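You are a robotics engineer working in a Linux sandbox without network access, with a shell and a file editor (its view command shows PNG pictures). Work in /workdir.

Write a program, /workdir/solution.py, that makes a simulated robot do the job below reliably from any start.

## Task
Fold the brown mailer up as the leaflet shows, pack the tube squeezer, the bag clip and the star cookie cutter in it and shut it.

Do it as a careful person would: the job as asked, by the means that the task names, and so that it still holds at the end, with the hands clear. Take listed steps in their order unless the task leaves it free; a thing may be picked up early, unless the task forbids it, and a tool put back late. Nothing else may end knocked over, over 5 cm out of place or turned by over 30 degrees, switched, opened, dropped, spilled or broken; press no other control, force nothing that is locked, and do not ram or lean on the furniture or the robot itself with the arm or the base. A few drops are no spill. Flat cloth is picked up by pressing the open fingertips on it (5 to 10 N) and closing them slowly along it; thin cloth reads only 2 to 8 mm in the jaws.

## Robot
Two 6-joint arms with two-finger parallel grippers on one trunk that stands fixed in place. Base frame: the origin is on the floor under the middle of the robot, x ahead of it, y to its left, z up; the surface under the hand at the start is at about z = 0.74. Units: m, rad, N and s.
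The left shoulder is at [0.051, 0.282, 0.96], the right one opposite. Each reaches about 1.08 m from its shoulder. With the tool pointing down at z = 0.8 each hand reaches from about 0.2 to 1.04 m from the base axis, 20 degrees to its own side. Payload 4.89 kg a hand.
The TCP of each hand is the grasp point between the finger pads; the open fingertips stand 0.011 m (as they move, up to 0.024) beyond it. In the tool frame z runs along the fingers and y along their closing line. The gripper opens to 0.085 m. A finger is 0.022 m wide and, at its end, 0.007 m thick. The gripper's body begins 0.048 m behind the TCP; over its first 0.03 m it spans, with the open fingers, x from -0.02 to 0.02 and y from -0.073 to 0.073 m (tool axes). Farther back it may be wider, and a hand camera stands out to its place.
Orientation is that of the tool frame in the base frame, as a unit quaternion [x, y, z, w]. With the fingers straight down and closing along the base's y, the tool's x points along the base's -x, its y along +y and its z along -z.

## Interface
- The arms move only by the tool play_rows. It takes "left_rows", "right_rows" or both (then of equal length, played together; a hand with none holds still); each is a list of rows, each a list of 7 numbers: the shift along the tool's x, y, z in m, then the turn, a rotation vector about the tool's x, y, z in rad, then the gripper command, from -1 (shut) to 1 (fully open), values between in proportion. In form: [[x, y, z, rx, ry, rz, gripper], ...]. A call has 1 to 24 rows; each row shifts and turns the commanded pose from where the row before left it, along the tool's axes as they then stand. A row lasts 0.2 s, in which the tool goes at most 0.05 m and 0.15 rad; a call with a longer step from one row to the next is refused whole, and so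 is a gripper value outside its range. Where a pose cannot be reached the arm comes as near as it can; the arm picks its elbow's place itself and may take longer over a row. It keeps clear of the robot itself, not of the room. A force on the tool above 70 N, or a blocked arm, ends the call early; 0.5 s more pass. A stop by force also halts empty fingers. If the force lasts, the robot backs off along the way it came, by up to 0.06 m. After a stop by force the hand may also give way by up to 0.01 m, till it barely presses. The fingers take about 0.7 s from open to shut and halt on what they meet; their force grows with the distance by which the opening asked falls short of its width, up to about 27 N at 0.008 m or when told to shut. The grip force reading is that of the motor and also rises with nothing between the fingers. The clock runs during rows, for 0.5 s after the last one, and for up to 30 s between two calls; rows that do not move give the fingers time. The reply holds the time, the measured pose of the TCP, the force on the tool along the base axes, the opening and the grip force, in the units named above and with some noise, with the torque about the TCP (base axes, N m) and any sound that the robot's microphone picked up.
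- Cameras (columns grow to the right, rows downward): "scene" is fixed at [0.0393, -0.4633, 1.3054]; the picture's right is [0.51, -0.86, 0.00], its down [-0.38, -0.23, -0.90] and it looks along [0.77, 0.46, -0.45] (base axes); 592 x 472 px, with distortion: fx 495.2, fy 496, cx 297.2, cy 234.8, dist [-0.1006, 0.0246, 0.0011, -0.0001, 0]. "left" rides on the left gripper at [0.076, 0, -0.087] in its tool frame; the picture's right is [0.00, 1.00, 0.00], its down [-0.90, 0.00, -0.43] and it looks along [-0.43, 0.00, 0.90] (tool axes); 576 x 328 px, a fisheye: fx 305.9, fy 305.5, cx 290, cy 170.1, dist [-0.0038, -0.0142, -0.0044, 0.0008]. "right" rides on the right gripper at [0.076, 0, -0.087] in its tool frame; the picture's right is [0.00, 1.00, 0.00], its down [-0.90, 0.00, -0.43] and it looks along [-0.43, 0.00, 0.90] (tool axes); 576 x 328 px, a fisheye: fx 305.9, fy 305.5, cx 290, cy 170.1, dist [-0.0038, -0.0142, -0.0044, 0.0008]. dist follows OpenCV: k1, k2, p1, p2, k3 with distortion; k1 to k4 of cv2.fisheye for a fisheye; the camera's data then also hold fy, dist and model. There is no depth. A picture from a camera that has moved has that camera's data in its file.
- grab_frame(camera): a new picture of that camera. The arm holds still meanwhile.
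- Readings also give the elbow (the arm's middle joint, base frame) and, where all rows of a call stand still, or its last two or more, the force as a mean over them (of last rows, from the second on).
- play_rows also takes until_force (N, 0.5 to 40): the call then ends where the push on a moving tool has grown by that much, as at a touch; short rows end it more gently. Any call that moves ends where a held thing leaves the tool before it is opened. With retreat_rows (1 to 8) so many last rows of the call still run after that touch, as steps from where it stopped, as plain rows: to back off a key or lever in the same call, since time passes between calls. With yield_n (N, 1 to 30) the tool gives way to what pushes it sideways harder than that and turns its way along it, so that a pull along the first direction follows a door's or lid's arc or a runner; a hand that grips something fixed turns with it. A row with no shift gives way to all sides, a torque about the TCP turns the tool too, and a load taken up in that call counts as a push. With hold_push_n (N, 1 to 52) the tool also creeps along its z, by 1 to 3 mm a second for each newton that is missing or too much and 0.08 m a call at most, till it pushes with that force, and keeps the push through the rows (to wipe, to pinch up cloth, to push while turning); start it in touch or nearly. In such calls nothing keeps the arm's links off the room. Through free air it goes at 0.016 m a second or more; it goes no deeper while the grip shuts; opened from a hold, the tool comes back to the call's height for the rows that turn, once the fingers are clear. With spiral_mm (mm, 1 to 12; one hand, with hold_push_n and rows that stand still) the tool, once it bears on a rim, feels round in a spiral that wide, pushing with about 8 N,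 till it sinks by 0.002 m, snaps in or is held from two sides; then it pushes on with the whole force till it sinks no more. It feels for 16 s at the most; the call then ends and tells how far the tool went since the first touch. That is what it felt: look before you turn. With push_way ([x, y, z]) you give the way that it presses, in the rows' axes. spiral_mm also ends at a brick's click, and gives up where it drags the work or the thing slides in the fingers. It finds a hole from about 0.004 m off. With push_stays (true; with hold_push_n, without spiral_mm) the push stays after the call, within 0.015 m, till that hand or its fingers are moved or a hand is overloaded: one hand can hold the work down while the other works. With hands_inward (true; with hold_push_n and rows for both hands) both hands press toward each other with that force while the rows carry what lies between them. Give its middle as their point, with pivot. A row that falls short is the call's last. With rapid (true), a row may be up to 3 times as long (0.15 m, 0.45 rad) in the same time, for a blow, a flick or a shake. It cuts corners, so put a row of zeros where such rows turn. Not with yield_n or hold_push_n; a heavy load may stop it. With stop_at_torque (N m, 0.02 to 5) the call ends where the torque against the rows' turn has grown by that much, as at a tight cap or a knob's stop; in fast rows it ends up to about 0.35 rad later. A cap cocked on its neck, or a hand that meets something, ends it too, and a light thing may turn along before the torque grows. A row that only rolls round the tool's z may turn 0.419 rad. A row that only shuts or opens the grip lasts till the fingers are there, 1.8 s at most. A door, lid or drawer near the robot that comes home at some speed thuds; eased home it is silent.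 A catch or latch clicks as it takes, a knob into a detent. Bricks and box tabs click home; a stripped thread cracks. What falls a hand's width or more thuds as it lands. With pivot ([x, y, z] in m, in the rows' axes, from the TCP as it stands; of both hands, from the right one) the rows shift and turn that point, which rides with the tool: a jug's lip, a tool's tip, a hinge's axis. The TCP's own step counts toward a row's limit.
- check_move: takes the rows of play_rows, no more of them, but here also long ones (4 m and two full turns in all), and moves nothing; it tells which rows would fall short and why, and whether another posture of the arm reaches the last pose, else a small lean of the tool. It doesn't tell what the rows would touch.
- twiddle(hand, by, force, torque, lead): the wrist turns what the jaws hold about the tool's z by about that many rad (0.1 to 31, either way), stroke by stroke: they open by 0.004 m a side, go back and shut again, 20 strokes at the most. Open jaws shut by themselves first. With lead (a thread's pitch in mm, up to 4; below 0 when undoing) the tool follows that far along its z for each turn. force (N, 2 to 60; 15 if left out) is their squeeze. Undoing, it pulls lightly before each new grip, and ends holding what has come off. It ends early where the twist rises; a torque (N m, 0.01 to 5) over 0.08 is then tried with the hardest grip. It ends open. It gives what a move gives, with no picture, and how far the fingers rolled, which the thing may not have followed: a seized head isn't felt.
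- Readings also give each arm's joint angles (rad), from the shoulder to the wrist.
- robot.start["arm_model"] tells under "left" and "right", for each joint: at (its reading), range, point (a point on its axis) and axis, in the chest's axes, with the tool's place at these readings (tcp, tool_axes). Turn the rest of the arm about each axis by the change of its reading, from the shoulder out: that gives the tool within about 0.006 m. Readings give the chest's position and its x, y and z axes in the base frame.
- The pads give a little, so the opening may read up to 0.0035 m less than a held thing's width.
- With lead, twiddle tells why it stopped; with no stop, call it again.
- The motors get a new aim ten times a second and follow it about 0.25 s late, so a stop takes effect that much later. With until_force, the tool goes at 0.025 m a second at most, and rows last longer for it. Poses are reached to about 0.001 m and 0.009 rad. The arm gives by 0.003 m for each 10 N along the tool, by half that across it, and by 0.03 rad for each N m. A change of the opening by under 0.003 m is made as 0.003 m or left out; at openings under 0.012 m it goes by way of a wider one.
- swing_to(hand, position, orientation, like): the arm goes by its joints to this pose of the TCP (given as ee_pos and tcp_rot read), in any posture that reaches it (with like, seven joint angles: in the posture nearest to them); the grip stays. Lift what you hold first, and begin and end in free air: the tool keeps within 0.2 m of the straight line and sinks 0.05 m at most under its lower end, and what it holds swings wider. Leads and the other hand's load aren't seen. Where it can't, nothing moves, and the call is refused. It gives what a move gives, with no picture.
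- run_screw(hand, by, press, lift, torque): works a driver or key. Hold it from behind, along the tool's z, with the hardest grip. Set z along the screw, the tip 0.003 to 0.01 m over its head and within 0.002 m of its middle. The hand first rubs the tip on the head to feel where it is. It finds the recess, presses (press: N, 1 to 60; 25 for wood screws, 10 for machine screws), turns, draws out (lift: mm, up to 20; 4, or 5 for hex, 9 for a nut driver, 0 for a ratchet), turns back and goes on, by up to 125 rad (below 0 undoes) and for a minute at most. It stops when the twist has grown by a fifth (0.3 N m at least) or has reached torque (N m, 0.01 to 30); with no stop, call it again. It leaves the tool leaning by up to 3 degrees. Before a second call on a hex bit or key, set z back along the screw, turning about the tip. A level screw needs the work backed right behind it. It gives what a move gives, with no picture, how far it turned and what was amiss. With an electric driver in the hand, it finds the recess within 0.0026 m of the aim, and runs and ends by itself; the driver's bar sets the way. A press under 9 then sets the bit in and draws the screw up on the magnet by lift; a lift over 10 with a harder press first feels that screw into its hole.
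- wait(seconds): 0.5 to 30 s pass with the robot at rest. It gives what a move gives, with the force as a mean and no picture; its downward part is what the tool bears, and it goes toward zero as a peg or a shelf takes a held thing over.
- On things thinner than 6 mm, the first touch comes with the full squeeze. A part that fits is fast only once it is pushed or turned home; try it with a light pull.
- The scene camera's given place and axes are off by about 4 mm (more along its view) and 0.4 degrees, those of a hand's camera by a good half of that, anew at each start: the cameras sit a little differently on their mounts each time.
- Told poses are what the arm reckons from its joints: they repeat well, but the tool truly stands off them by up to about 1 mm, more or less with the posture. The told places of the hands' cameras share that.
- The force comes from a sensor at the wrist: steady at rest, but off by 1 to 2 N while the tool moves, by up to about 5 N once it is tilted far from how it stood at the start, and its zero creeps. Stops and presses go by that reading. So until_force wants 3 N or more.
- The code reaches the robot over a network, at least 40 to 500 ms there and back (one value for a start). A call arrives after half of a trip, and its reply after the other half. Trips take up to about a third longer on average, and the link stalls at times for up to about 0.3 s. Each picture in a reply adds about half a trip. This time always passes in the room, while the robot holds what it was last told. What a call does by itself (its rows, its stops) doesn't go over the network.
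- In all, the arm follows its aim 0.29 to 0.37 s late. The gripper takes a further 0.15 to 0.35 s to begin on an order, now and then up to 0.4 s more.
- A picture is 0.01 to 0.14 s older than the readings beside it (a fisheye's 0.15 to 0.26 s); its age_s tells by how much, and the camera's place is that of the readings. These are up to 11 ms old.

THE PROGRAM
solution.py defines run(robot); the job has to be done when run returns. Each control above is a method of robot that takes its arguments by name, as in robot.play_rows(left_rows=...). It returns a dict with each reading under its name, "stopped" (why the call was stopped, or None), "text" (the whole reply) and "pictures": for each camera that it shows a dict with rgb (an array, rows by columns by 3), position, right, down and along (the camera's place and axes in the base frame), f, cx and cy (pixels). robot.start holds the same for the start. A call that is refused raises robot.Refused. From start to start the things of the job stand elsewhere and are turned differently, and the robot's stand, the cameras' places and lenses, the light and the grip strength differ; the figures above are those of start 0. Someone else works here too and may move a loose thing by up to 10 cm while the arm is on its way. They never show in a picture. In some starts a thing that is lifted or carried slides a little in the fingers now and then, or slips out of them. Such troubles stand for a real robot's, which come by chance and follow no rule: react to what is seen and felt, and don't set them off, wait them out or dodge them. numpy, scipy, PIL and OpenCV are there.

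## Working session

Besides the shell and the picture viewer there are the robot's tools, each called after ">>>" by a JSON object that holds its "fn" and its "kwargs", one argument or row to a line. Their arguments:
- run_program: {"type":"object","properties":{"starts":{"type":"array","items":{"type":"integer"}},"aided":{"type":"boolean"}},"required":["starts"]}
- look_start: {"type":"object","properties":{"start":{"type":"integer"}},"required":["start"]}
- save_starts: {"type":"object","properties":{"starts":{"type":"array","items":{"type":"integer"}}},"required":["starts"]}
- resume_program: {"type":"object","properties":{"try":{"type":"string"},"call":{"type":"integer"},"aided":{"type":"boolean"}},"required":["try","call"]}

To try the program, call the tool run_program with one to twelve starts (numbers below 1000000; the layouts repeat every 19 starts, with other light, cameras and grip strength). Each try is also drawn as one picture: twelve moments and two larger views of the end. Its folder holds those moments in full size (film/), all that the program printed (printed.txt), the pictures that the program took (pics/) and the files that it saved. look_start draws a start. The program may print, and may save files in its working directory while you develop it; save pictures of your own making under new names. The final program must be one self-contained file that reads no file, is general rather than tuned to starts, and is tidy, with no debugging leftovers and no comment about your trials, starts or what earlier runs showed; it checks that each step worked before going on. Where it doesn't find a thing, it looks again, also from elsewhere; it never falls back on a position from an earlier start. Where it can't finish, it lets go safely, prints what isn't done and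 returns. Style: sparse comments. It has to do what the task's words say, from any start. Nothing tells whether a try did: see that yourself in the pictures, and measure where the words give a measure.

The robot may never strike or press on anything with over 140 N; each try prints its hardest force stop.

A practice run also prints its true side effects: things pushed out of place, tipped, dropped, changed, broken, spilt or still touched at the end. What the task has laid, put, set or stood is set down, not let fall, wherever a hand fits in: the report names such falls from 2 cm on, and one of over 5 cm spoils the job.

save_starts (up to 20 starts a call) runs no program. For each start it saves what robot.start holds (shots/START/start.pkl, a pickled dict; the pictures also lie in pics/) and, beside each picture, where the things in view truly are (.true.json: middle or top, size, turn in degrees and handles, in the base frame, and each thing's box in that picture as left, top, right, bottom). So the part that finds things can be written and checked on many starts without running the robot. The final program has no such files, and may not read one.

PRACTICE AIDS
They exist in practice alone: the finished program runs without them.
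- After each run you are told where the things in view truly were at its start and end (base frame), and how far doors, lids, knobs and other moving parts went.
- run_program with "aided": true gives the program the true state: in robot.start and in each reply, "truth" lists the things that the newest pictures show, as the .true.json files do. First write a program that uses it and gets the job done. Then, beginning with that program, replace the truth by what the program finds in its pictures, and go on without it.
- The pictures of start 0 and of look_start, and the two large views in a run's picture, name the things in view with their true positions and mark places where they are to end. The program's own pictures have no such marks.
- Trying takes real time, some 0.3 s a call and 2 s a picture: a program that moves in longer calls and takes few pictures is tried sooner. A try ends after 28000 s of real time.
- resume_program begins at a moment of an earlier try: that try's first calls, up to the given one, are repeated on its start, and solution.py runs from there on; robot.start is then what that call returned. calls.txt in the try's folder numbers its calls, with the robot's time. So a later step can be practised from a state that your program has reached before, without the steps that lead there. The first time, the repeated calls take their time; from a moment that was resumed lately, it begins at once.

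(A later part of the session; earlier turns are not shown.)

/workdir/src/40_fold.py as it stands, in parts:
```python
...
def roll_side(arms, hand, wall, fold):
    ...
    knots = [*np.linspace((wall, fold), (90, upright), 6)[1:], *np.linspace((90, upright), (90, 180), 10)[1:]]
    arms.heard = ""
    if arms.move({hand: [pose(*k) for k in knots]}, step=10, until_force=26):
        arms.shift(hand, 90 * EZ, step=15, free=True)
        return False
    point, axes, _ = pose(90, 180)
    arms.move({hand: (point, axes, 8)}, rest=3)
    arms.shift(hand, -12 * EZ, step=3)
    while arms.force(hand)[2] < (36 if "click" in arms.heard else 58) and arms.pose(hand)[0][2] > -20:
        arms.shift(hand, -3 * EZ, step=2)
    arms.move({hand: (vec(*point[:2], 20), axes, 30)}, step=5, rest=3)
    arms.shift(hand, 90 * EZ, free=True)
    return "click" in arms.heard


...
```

View /workdir/w/inside_057.png

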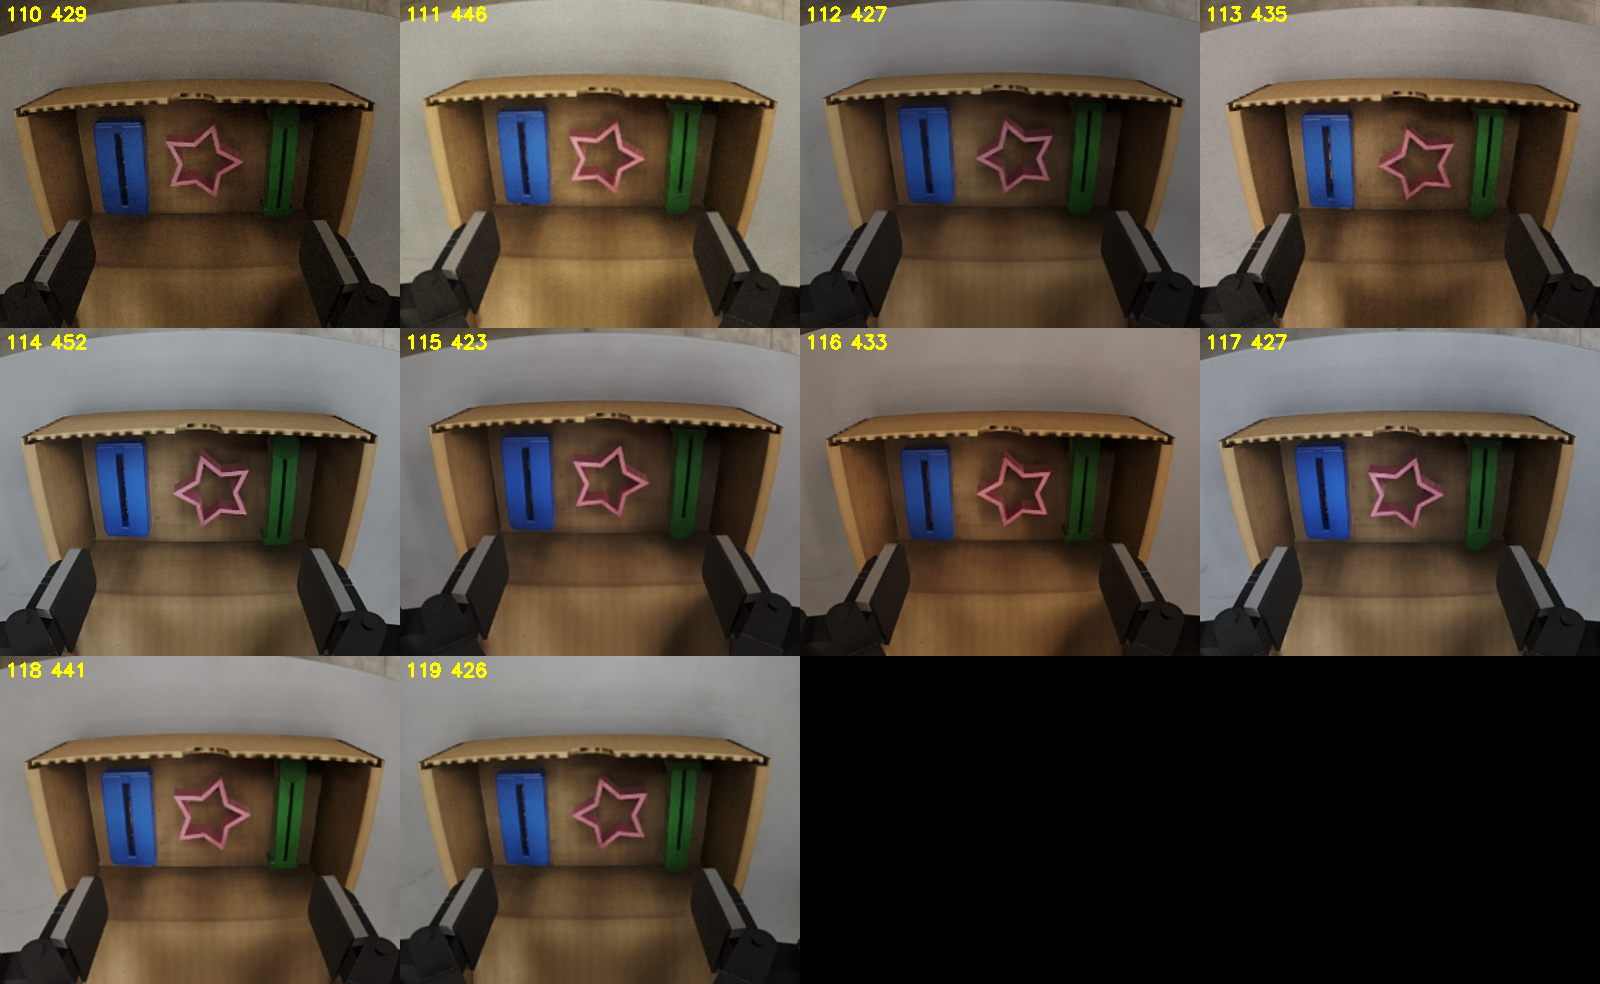

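View /workdir/w/ends_057.png

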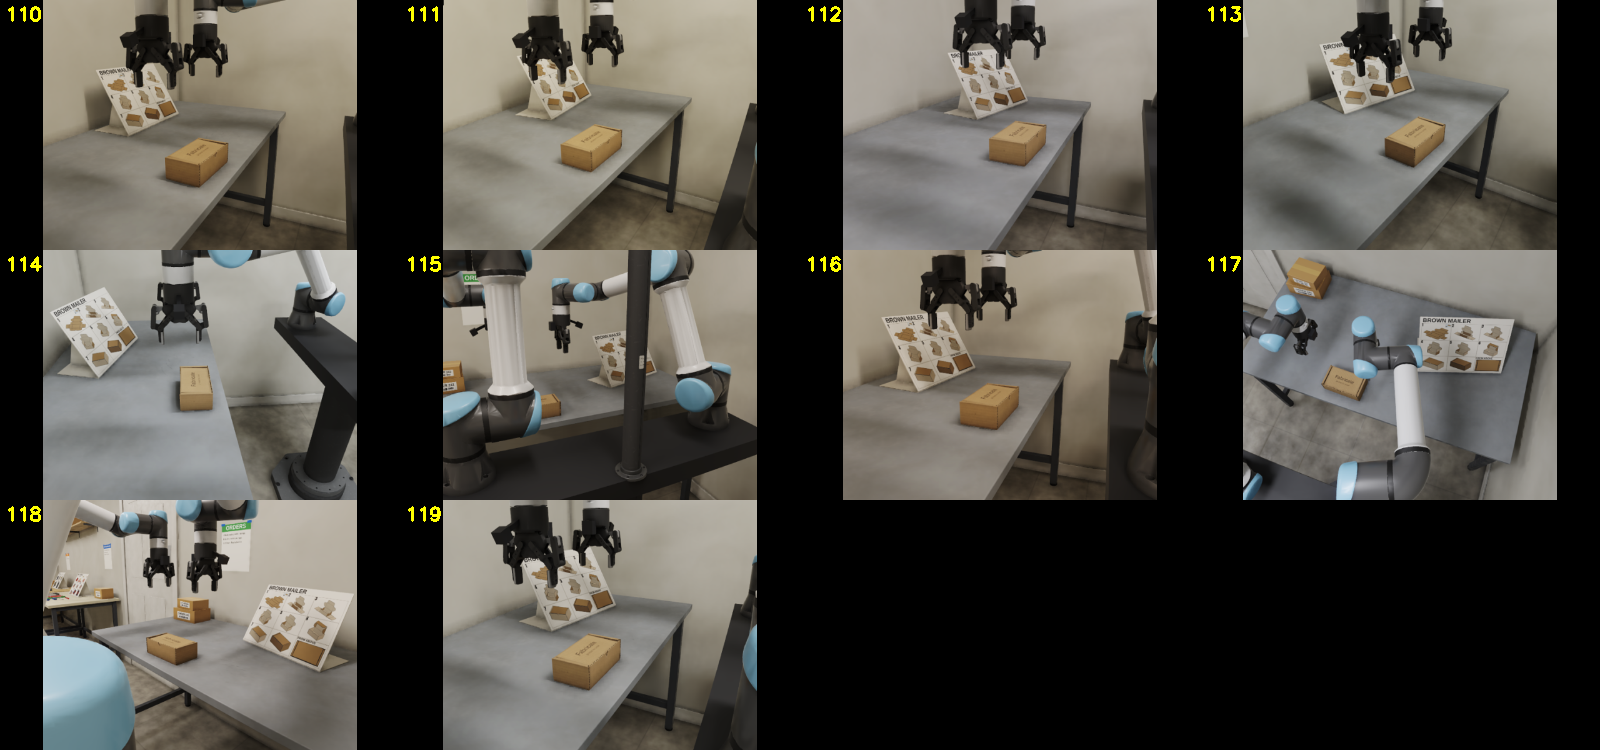

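```bash
cd /workdir && cat b.sh mk.sh w/res.py w/tail.sh; ls src; ls runs | tail -60 | tr '\n' ' '; ls runs/051_start47
```

```text
#!/bin/bash
cd /workdir; ./mk.sh src/10_rig.py src/20_model.py src/30_sight.py src/40_fold.py src/70_job.py src/80_debug.py "$@"
#!/bin/bash
cd /workdir; cat "$@" > solution.py; python3 -m py_compile solution.py && echo built
import sys
run,call=sys.argv[1],int(sys.argv[2]); body=sys.stdin.read()
st=[l for l in open(f'/workdir/runs/{run}/states.txt') if int(l.split()[0])<=call][-1].split(' ',1)[1].strip()
open('/workdir/w/x.py','w').write(f"\n\ndef _go(j):\n    a = j.arms\n"+''.join('    '+l+'\n' for l in body.splitlines())+f"RESUME=({call},{st},_go)\n")
#!/bin/bash
# tail.sh RUN PATTERN N : from the first line matching PATTERN
sed -n "/$2/,\$p" /workdir/runs/$1/log.txt | grep -v 'travel:.*watch\|release\|press:\|bear:\|^  miss 0\|prise:\|changed by as much' | cut -c1-${4:-190} | head -${3:-40}
10_rig.py
20_model.py
30_sight.py
40_fold.py
70_job.py
80_debug.py
038_start14 038_start15 038_start16 038_start18 038_start5 038_start6 038_start7 038_start8 043_start19 043_start20 043_start21 043_start22 043_start23 043_start28 043_start29 043_start30 043_start32 043_start35 043_start36 043_start37 044_start28 045_start28 046_start28 047_start28 048_start20 049_start24 049_start25 049_start26 049_start27 049_start31 049_start33 049_start34 049_start39 049_start47 050_start47 051_start47 052_start24 053_start24 054_start24 055_start24 056_start100 056_start101 056_start102 056_start103 056_start104 056_start105 056_start106 056_start107 056_start108 056_start109 057_start110 057_start111 057_start112 057_start113 057_start114 057_start115 057_start116 057_start117 057_start118 057_start119 calls.txt
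film
film.png
log.txt
pics
printed.txt
solution.py
states.txt
v001_box.pkl
v002_box.pkl
v003_box.pkl
v004_box.pkl
v005_box.pkl
v006_box.pkl
v007_box.pkl
v008_box.pkl
v009_box.pkl
v010_box.pkl
v011_box.pkl
v012_box.pkl
v013_box.pkl
v014_box.pkl
v015_box.pkl
v016_box.pkl
v017_box.pkl
v018_box.pkl
v019_box.pkl
v020_box.pkl
v021_box.pkl
v022_box.pkl
v023_box.pkl
v024_box.pkl
```

```bash
cd /workdir && for f in src/*.py; do case $f in *10_rig*|*20_model*|*30_sight*|*40_fold*|*70_job*) ;; *) echo "=== $f"; wc -l $f;; esac; done; grep -n -i "click" runs/051_start47/log.txt | cut -c1-260 | head
```

```text
=== src/80_debug.py
107 src/80_debug.py
```

```bash
cd /workdir && cat src/80_debug.py; for r in 049_start25 049_start26; do echo == $r; grep -n "roll_side" runs/$r/log.txt | cut -c1-220; done
```

```text
# ---- debug layer (not in the final program) ----
import pickle, sys, time, traceback
np.set_printoptions(precision=1, suppress=True, linewidth=220)
TRUE, SHOWN, NOW, CALLS = {}, {}, [0], [0]
_LOG = open('log.txt', 'w', buffering=1)
def log(*a): print(*a, file=_LOG)
_N = {'front wall': 'front', 'back wall': 'back', 'lid': 'lid', 'tuck flap': 'flap'}
for _h in HANDS:
    _N.update({f'{_h} {a}': f'{_h} {b}' for a, b in (('front ear', 'front ear'), ('back ear', 'back ear'), ('lid wing', 'wing'), ('outer wall', 'outer'), ('wall top', 'top'), ('inner wall', 'inner'))})
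def _short(n): return ''.join(w[0] for w in n.split()) if ' ' in n else n
def _note(r):
    for t in r.get('truth', []):
        n = t['name'].replace('brown mailer ', ''); TRUE[_N.get(n, n)] = dict(t, at=NOW[0])
def _true(n):
    t = TRUE.get(n); return t and Frame(1000 * t['centre'][0], 1000 * t['centre'][1], t['yaw'])
def _who():
    f, o = sys._getframe(2), []
    while f and len(o) < 2:
        n = f.f_code.co_name
        if n not in ('move', 'shift', 'wait', 'take', '_move', 'until', '<lambda>', 'step', 'w'): o.append(n if o else f'{n}:{f.f_lineno}')
        f = f.f_back
    return '<'.join(o)
class _Robot:
    def __init__(s, r): s.r = r; s.start = r.start; s.Refused = r.Refused; _note(r.start); s.aided = 'truth' in r.start
    def __getattr__(s, n):
        def call(**k):
            CALLS[0] += 1; r = getattr(s.r, n)(**k); NOW[0] = r.get('time_s', NOW[0]); _note(r)
            if n != 'grab_frame':
                ex = [l[:170] for l in r['text'].split('\n') if l and not l.startswith(('time_s', 'left_', 'right_', 'chest', 'left joints', 'right joints', 'head pan', 'picture', 'camera', 'stops so far'))]
                if ex: log('  NOTE', CALLS[0], ex)
            return r
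        return call
_move0 = Arms.move
def _move(a, paths, **k):
    why = _move0(a, paths, **k); o = f"{CALLS[0]} {NOW[0]:.0f}s {_who()}"
    for h in paths: o += f" {h[0]}{a.tip(h)} F{a.force(h).round().astype(int)} w{a.opening(h):.0f}"
    for h in HANDS:
        if h not in paths and a.tip(h)[2] < 70 and abs(a.force(h)[2] - SHOWN.get(h, 0)) > 5: SHOWN[h] = a.force(h)[2]; o += f" hold{a.force(h).round().astype(int)}"
    for n in PANELS:
        v = TRUE.get(n, {}).get('now')
        if v is not None and abs(v - SHOWN.get(n, 0)) > 1.5: SHOWN[n] = v; o += f" {_short(n)}={v:.0f}"
    for n in (MAILER, *THINGS):
        f = _true(n)
        if f and (n not in SHOWN or not f.near(SHOWN[n], 1.3, 1.5)): SHOWN[n] = f; o += f" {n.split()[-1]}@{f.origin[0]:.0f},{f.origin[1]:.0f},{f.yaw:.0f}"
    log(o); return why
Arms.move = _move
def _wrap(name, after):
    f = getattr(Job, name)
    def w(j, *a, **k):
        r = f(j, *a, **k); after(j, r, *a, **k); return r
    setattr(Job, name, w)
_K = [0]
def _dump(j, views, tag, **k):
    _K[0] += 1
    pickle.dump(dict(views=[(v.hand, v.picture, v.balls, v.edge) for v in views], true=dict(TRUE), now=NOW[0], mounts=j.mounts, **k), open(f'v{_K[0]:03d}_{tag}.pkl', 'wb')); return f'v{_K[0]:03d}'
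def _err(f, n):
    t = _true(n)
    return f"err{t.into(f.origin)[:2]}{wrap(f.yaw - t.yaw, {STAR: 36, MAILER: 360}.get(n, 180)):.1f}" if t else ''
_fm, _MISS = Job.fit_mailer, []
def _fit_mailer(j, *a, **k):
    r = _fm(j, *a, **k); _MISS.append(round(float(r[0]), 3)); return r
Job.fit_mailer = _fit_mailer
_loc = Job.locate
def _locate(j, views, outcomes, anywhere):
    tag = _dump(j, views, 'box', outcomes=outcomes, place=j.place and (*j.place.origin[:2], j.place.yaw), angles=dict(j.angles), loose=set(j.loose))
    _MISS.clear(); t0 = time.process_time(); ok = _loc(j, views, outcomes, anywhere)
    o = f"LOOK {CALLS[0]} {tag} {'ok' if ok else 'BAD'}{' any' * anywhere} miss{_MISS} cpu{time.process_time() - t0:.1f}"
    if j.place: o += f" at{j.place.origin[:2]}{j.place.yaw:.1f} {_err(j.place, MAILER)}"
    for n in sorted(n for n in j.loose if 'ear' not in n or n in outcomes[0]): o += f" {_short(n)}={j.angles[n]:.0f}" + (f"/{TRUE[n]['now']:.0f}" + '?' * (TRUE[n]['at'] != NOW[0]) if n in TRUE else '')
    log(o)
    if j.arms.robot.aided and not anywhere: j.arms.robot.grab_frame(camera='scene')
    _save(j); return ok
Job.locate = _locate
def _save(j):
    d = {k: v for k, v in j.__dict__.items() if k != 'arms'}
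    fr = lambda v: ('F', *v.origin[:2], v.yaw) if isinstance(v, Frame) else {k: fr(x) for k, x in v.items()} if isinstance(v, dict) else v.tolist() if isinstance(v, np.ndarray) else float(v) if isinstance(v, np.floating) else v
    with open('states.txt', 'a') as f: print(CALLS[0], repr(fr(d)).replace('np.float64', '').replace('np.float32', ''), file=f)
def _spot(j, ok, thing, views, low=0):
    tag = _dump(j, views, 'thing', thing=thing, low=low); f = j.things.get(thing)
    log(f"SPOT {CALLS[0]} {tag} {thing} {'ok' if ok else 'BAD'}{' EDGE' * j.on_edge[thing]}" + (f" at{f.origin[:2]}{f.yaw:.0f} {_err(f, thing)}" if f else '')); _save(j)
_wrap('spot', _spot)
_wrap('calibrate', lambda j, r: log('CAL', j.mounts, _err(j.place, MAILER)))
_wrap('take_stock', lambda j, r: log('EDGE', j.edge))
_fit0 = fit
def fit(views, what, model, guess, doubt, *a, **k):
    r = _fit0(views, what, model, guess, doubt, *a, **k)
    if len(guess) == 15 and len(views) == 6: _dump(type('J', (), {'mounts': None}), views, 'cal', guess=guess); log('  calmiss', round(float(r[1]), 3))
    elif what != MAILER: log('  miss', round(float(r[1]), 2))
    return r
_run = run
def _restore(j, d):
    fr = lambda v: Frame(*v[1:]) if isinstance(v, tuple) and v[0] == 'F' else {k: fr(x) for k, x in v.items()} if isinstance(v, dict) else np.array(v) if isinstance(v, list) else v
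    j.__dict__.update(fr(d))
    if j.holder:
        p, R = j.arms.goal[j.holder]; j.arms.goal[j.holder] = p - 12 * EZ, R
def run(robot):
    r = _Robot(robot)
    try:
        if 'RESUME' in globals():
            CALLS[0] = RESUME[0]; j = Job(r); _restore(j, RESUME[1]); r.grab_frame(camera='scene')
            try: RESUME[2](j)
            except Failed as e: print('Failed', e); j.let_go()
        else: _run(r)
    except Exception: traceback.print_exc(file=_LOG); print(traceback.format_exc()[-600:])
    print('end', CALLS[0], NOW[0])
== 049_start25
199:244 644s roll_side:604<fold_side l[-160.6   18.9   78.5] F[1 1 1] w52
201:246 653s roll_side:607<fold_side l[-89.5  20.9  25.8] F[ 2 -1  3] w10 hold[ 0 -1  3] lbe=90 lo=90 lt=57 li=120 mailer@618,121,-91
202:247 656s roll_side:611<fold_side l[-90.2  20.5  24.5] F[1 0 2] w9 lt=60
203:248 658s roll_side:612<fold_side l[-90.4  20.5  16.8] F[0 0 9] w9 li=119
204:249 660s roll_side:614<fold_side l[-90.5  20.3  15.6] F[ 0 -1 13] w9 lt=69 li=111
205:250 662s roll_side:614<fold_side l[-90.4  20.3  15.1] F[ 0  0 19] w9 lt=72 li=108
206:251 664s roll_side:614<fold_side l[-90.5  20.1  14.1] F[ 0  0 25] w9 lt=78 li=103
208:252 666s roll_side:614<fold_side l[-90.3  20.   13.2] F[-1  0 30] w10 front=88 lt=85 li=95
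209:253 668s roll_side:614<fold_side l[-90.3  19.8  12.5] F[-1  0 36] w10 back=83 lt=89 li=91
210:254 670s roll_side:614<fold_side l[-90.3  19.6  12.1] F[-1  1 41] w10 lt=91 li=90
211:255 673s roll_side:615<fold_side l[-90.1  19.1  20. ] F[0 0 1] w30 back=88 li=87
212:256 675s roll_side:616<fold_side l[-90.1  19.3 110.2] F[0 0 0] w30
243:296 772s roll_side:604<fold_side r[161.2  19.5  78.5] F[ 1 -1 -3] w53
245:298 781s roll_side:607<fold_side r[89.1 19.8 26. ] F[-2  0  0] w10 hold[1 0 4] rfe=90 ro=90 rt=58 ri=121 mailer@619,120,-91
246:299 783s roll_side:611<fold_side r[89.6 19.8 25.5] F[-2 -1  0] w9 rt=60
247:300 785s roll_side:612<fold_side r[89.7 20.2 20.9] F[ 1 -2 13] w9 ri=119
248:301 787s roll_side:614<fold_side r[89.9 20.4 17.6] F[ 0  0 14] w9 rt=62
249:302 789s roll_side:614<fold_side r[89.9 20.2 16.9] F[ 1 -1 17] w9 rt=65 ri=115
251:303 791s roll_side:614<fold_side r[89.7 20.3 14.9] F[ 1 -1 21] w10 rt=80 ri=100
252:304 793s roll_side:614<fold_side r[89.8 20.2 14.2] F[ 1 -1 25] w10 rt=85 ri=95
253:305 795s roll_side:614<fold_side r[89.8 20.1 13.7] F[ 2 -2 30] w10 rt=89 ri=92
254:306 797s roll_side:614<fold_side r[89.8 20.2 13.1] F[ 3 -2 36] w10 rt=94 ri=87
255:307 799s roll_side:614<fold_side r[89.6 20.1 12.8] F[ 4 -2 41] w10
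256:308 802s roll_side:615<fold_side r[90.2 19.2 19.1] F[ 0 -1 -3] w30 ri=85
257:309 804s roll_side:616<fold_side r[ 90.3  19.  109.4] F[ 1 -1 -3] w30
== 049_start26
196:244 554s roll_side:604<fold_side l[-161.6   19.6   78.4] F[2 1 0] w53
198:246 562s roll_side:607<fold_side l[-90.1  20.7  26.6] F[ 4 -1  3] w10 hold[-1 -1  4] lbe=90 lo=90 lt=58 li=120 mailer@489,122,-91
199:247 564s roll_side:611<fold_side l[-90.4  21.   26.1] F[ 2 -1  3] w9 lt=60
201:249 566s roll_side:612<fold_side l[-90.1  20.   16.6] F[ 1 -1  7] w9
202:250 568s roll_side:614<fold_side l[-90.4  19.8  15.6] F[ 1  0 14] w9 lt=68 li=112
203:251 570s roll_side:614<fold_side l[-90.4  19.4  14.5] F[ 1  0 19] w9 lt=71 li=109
204:252 571s roll_side:614<fold_side l[-90.1  19.1  13.6] F[ 1  1 26] w9 lt=76 li=104
206:253 573s roll_side:614<fold_side l[-90.4  18.9  12.6] F[ 0 -2 30] w10 front=88 lt=83 li=98
207:254 574s roll_side:614<fold_side l[-90.5  18.7  12.1] F[ 0 -1 38] w10 back=83 lt=88 li=93
208:255 577s roll_side:615<fold_side l[-90.2  19.3  20.6] F[ 1 -2 -1] w30 back=88 li=91
209:256 578s roll_side:616<fold_side l[-90.1  19.5 110.7] F[ 1 -1 -1] w30
238:294 656s roll_side:604<fold_side r[160.8  21.2  77.8] F[-1  1  1] w52
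239:295 662s roll_side:607<fold_side r[90.1 20.2 27.8] F[-4  3  7] w10 rfe=90 rbe=90 ro=90 rt=59 ri=120
240:296 664s roll_side:611<fold_side r[90.3 20.1 27.4] F[-4  3  5] w9 rt=61
242:298 667s roll_side:612<fold_side r[90.  20.5 16.6] F[0 1 8] w10 hold[0 1 2]
243:299 668s roll_side:614<fold_side r[90.1 20.5 15.4] F[ 1  0 12] w10 rt=70 ri=110
245:300 670s roll_side:614<fold_side r[89.9 20.3 13.9] F[ 1  0 17] w10 rt=81 ri=100
246:301 672s roll_side:614<fold_side r[89.7 20.3 13. ] F[ 2  0 22] w10 rt=87 ri=94
247:302 673s roll_side:614<fold_side r[89.8 20.  12.4] F[ 3  0 28] w10 rt=92 ri=89
248:303 675s roll_side:614<fold_side r[89.7 19.8 12. ] F[ 3  0 33] w10 rt=94 ri=86
249:304 676s roll_side:614<fold_side r[89.4 19.7 11.6] F[ 4  0 41] w10
250:305 679s roll_side:615<fold_side r[90.  19.6 19.8] F[0 2 1] w30
251:306 680s roll_side:616<fold_side r[ 89.8  20.1 109.5] F[-1  1  0] w30
```

```bash
cd /workdir && ls -t pics | head -5; ls pics | grep -i leaf; python3 - <<'E'
import cv2, glob
f = sorted(glob.glob('/workdir/runs/057_start118/film/00_*.png'))[0]
im = cv2.imread(f); print(im.shape)
h, w = im.shape[:2]
c = im[int(.30*h):int(.72*h), int(.57*w):int(.92*w)]
cv2.imwrite('/workdir/w/leaf118.png', cv2.resize(c, None, fx=4, fy=4, interpolation=cv2.INTER_CUBIC))
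E
```

```text
(400, 640, 3)
```

View /workdir/w/leaf118.png

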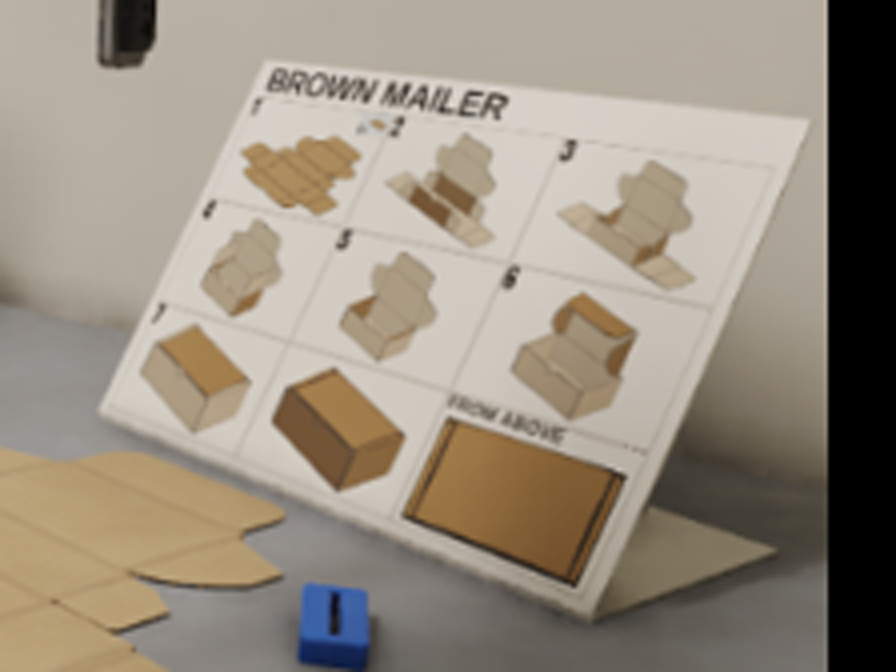

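```bash
cd /workdir && sed -i 's/(36 if "click" in arms.heard else 58)/(44 if "click" in arms.heard else 58)/' src/40_fold.py && ./mk.sh src/10_rig.py src/20_model.py src/30_sight.py src/40_fold.py src/70_job.py && diff old/final_a.py solution.py; cp solution.py old/final_b.py; md5sum solution.py
```

```text
built
614c614
<     while arms.force(hand)[2] < (36 if "click" in arms.heard else 58) and arms.pose(hand)[0][2] > -20:
---
>     while arms.force(hand)[2] < (44 if "click" in arms.heard else 58) and arms.pose(hand)[0][2] > -20:
953f7607a43e42dd2a2d3f65ce68bcd6  solution.py
```

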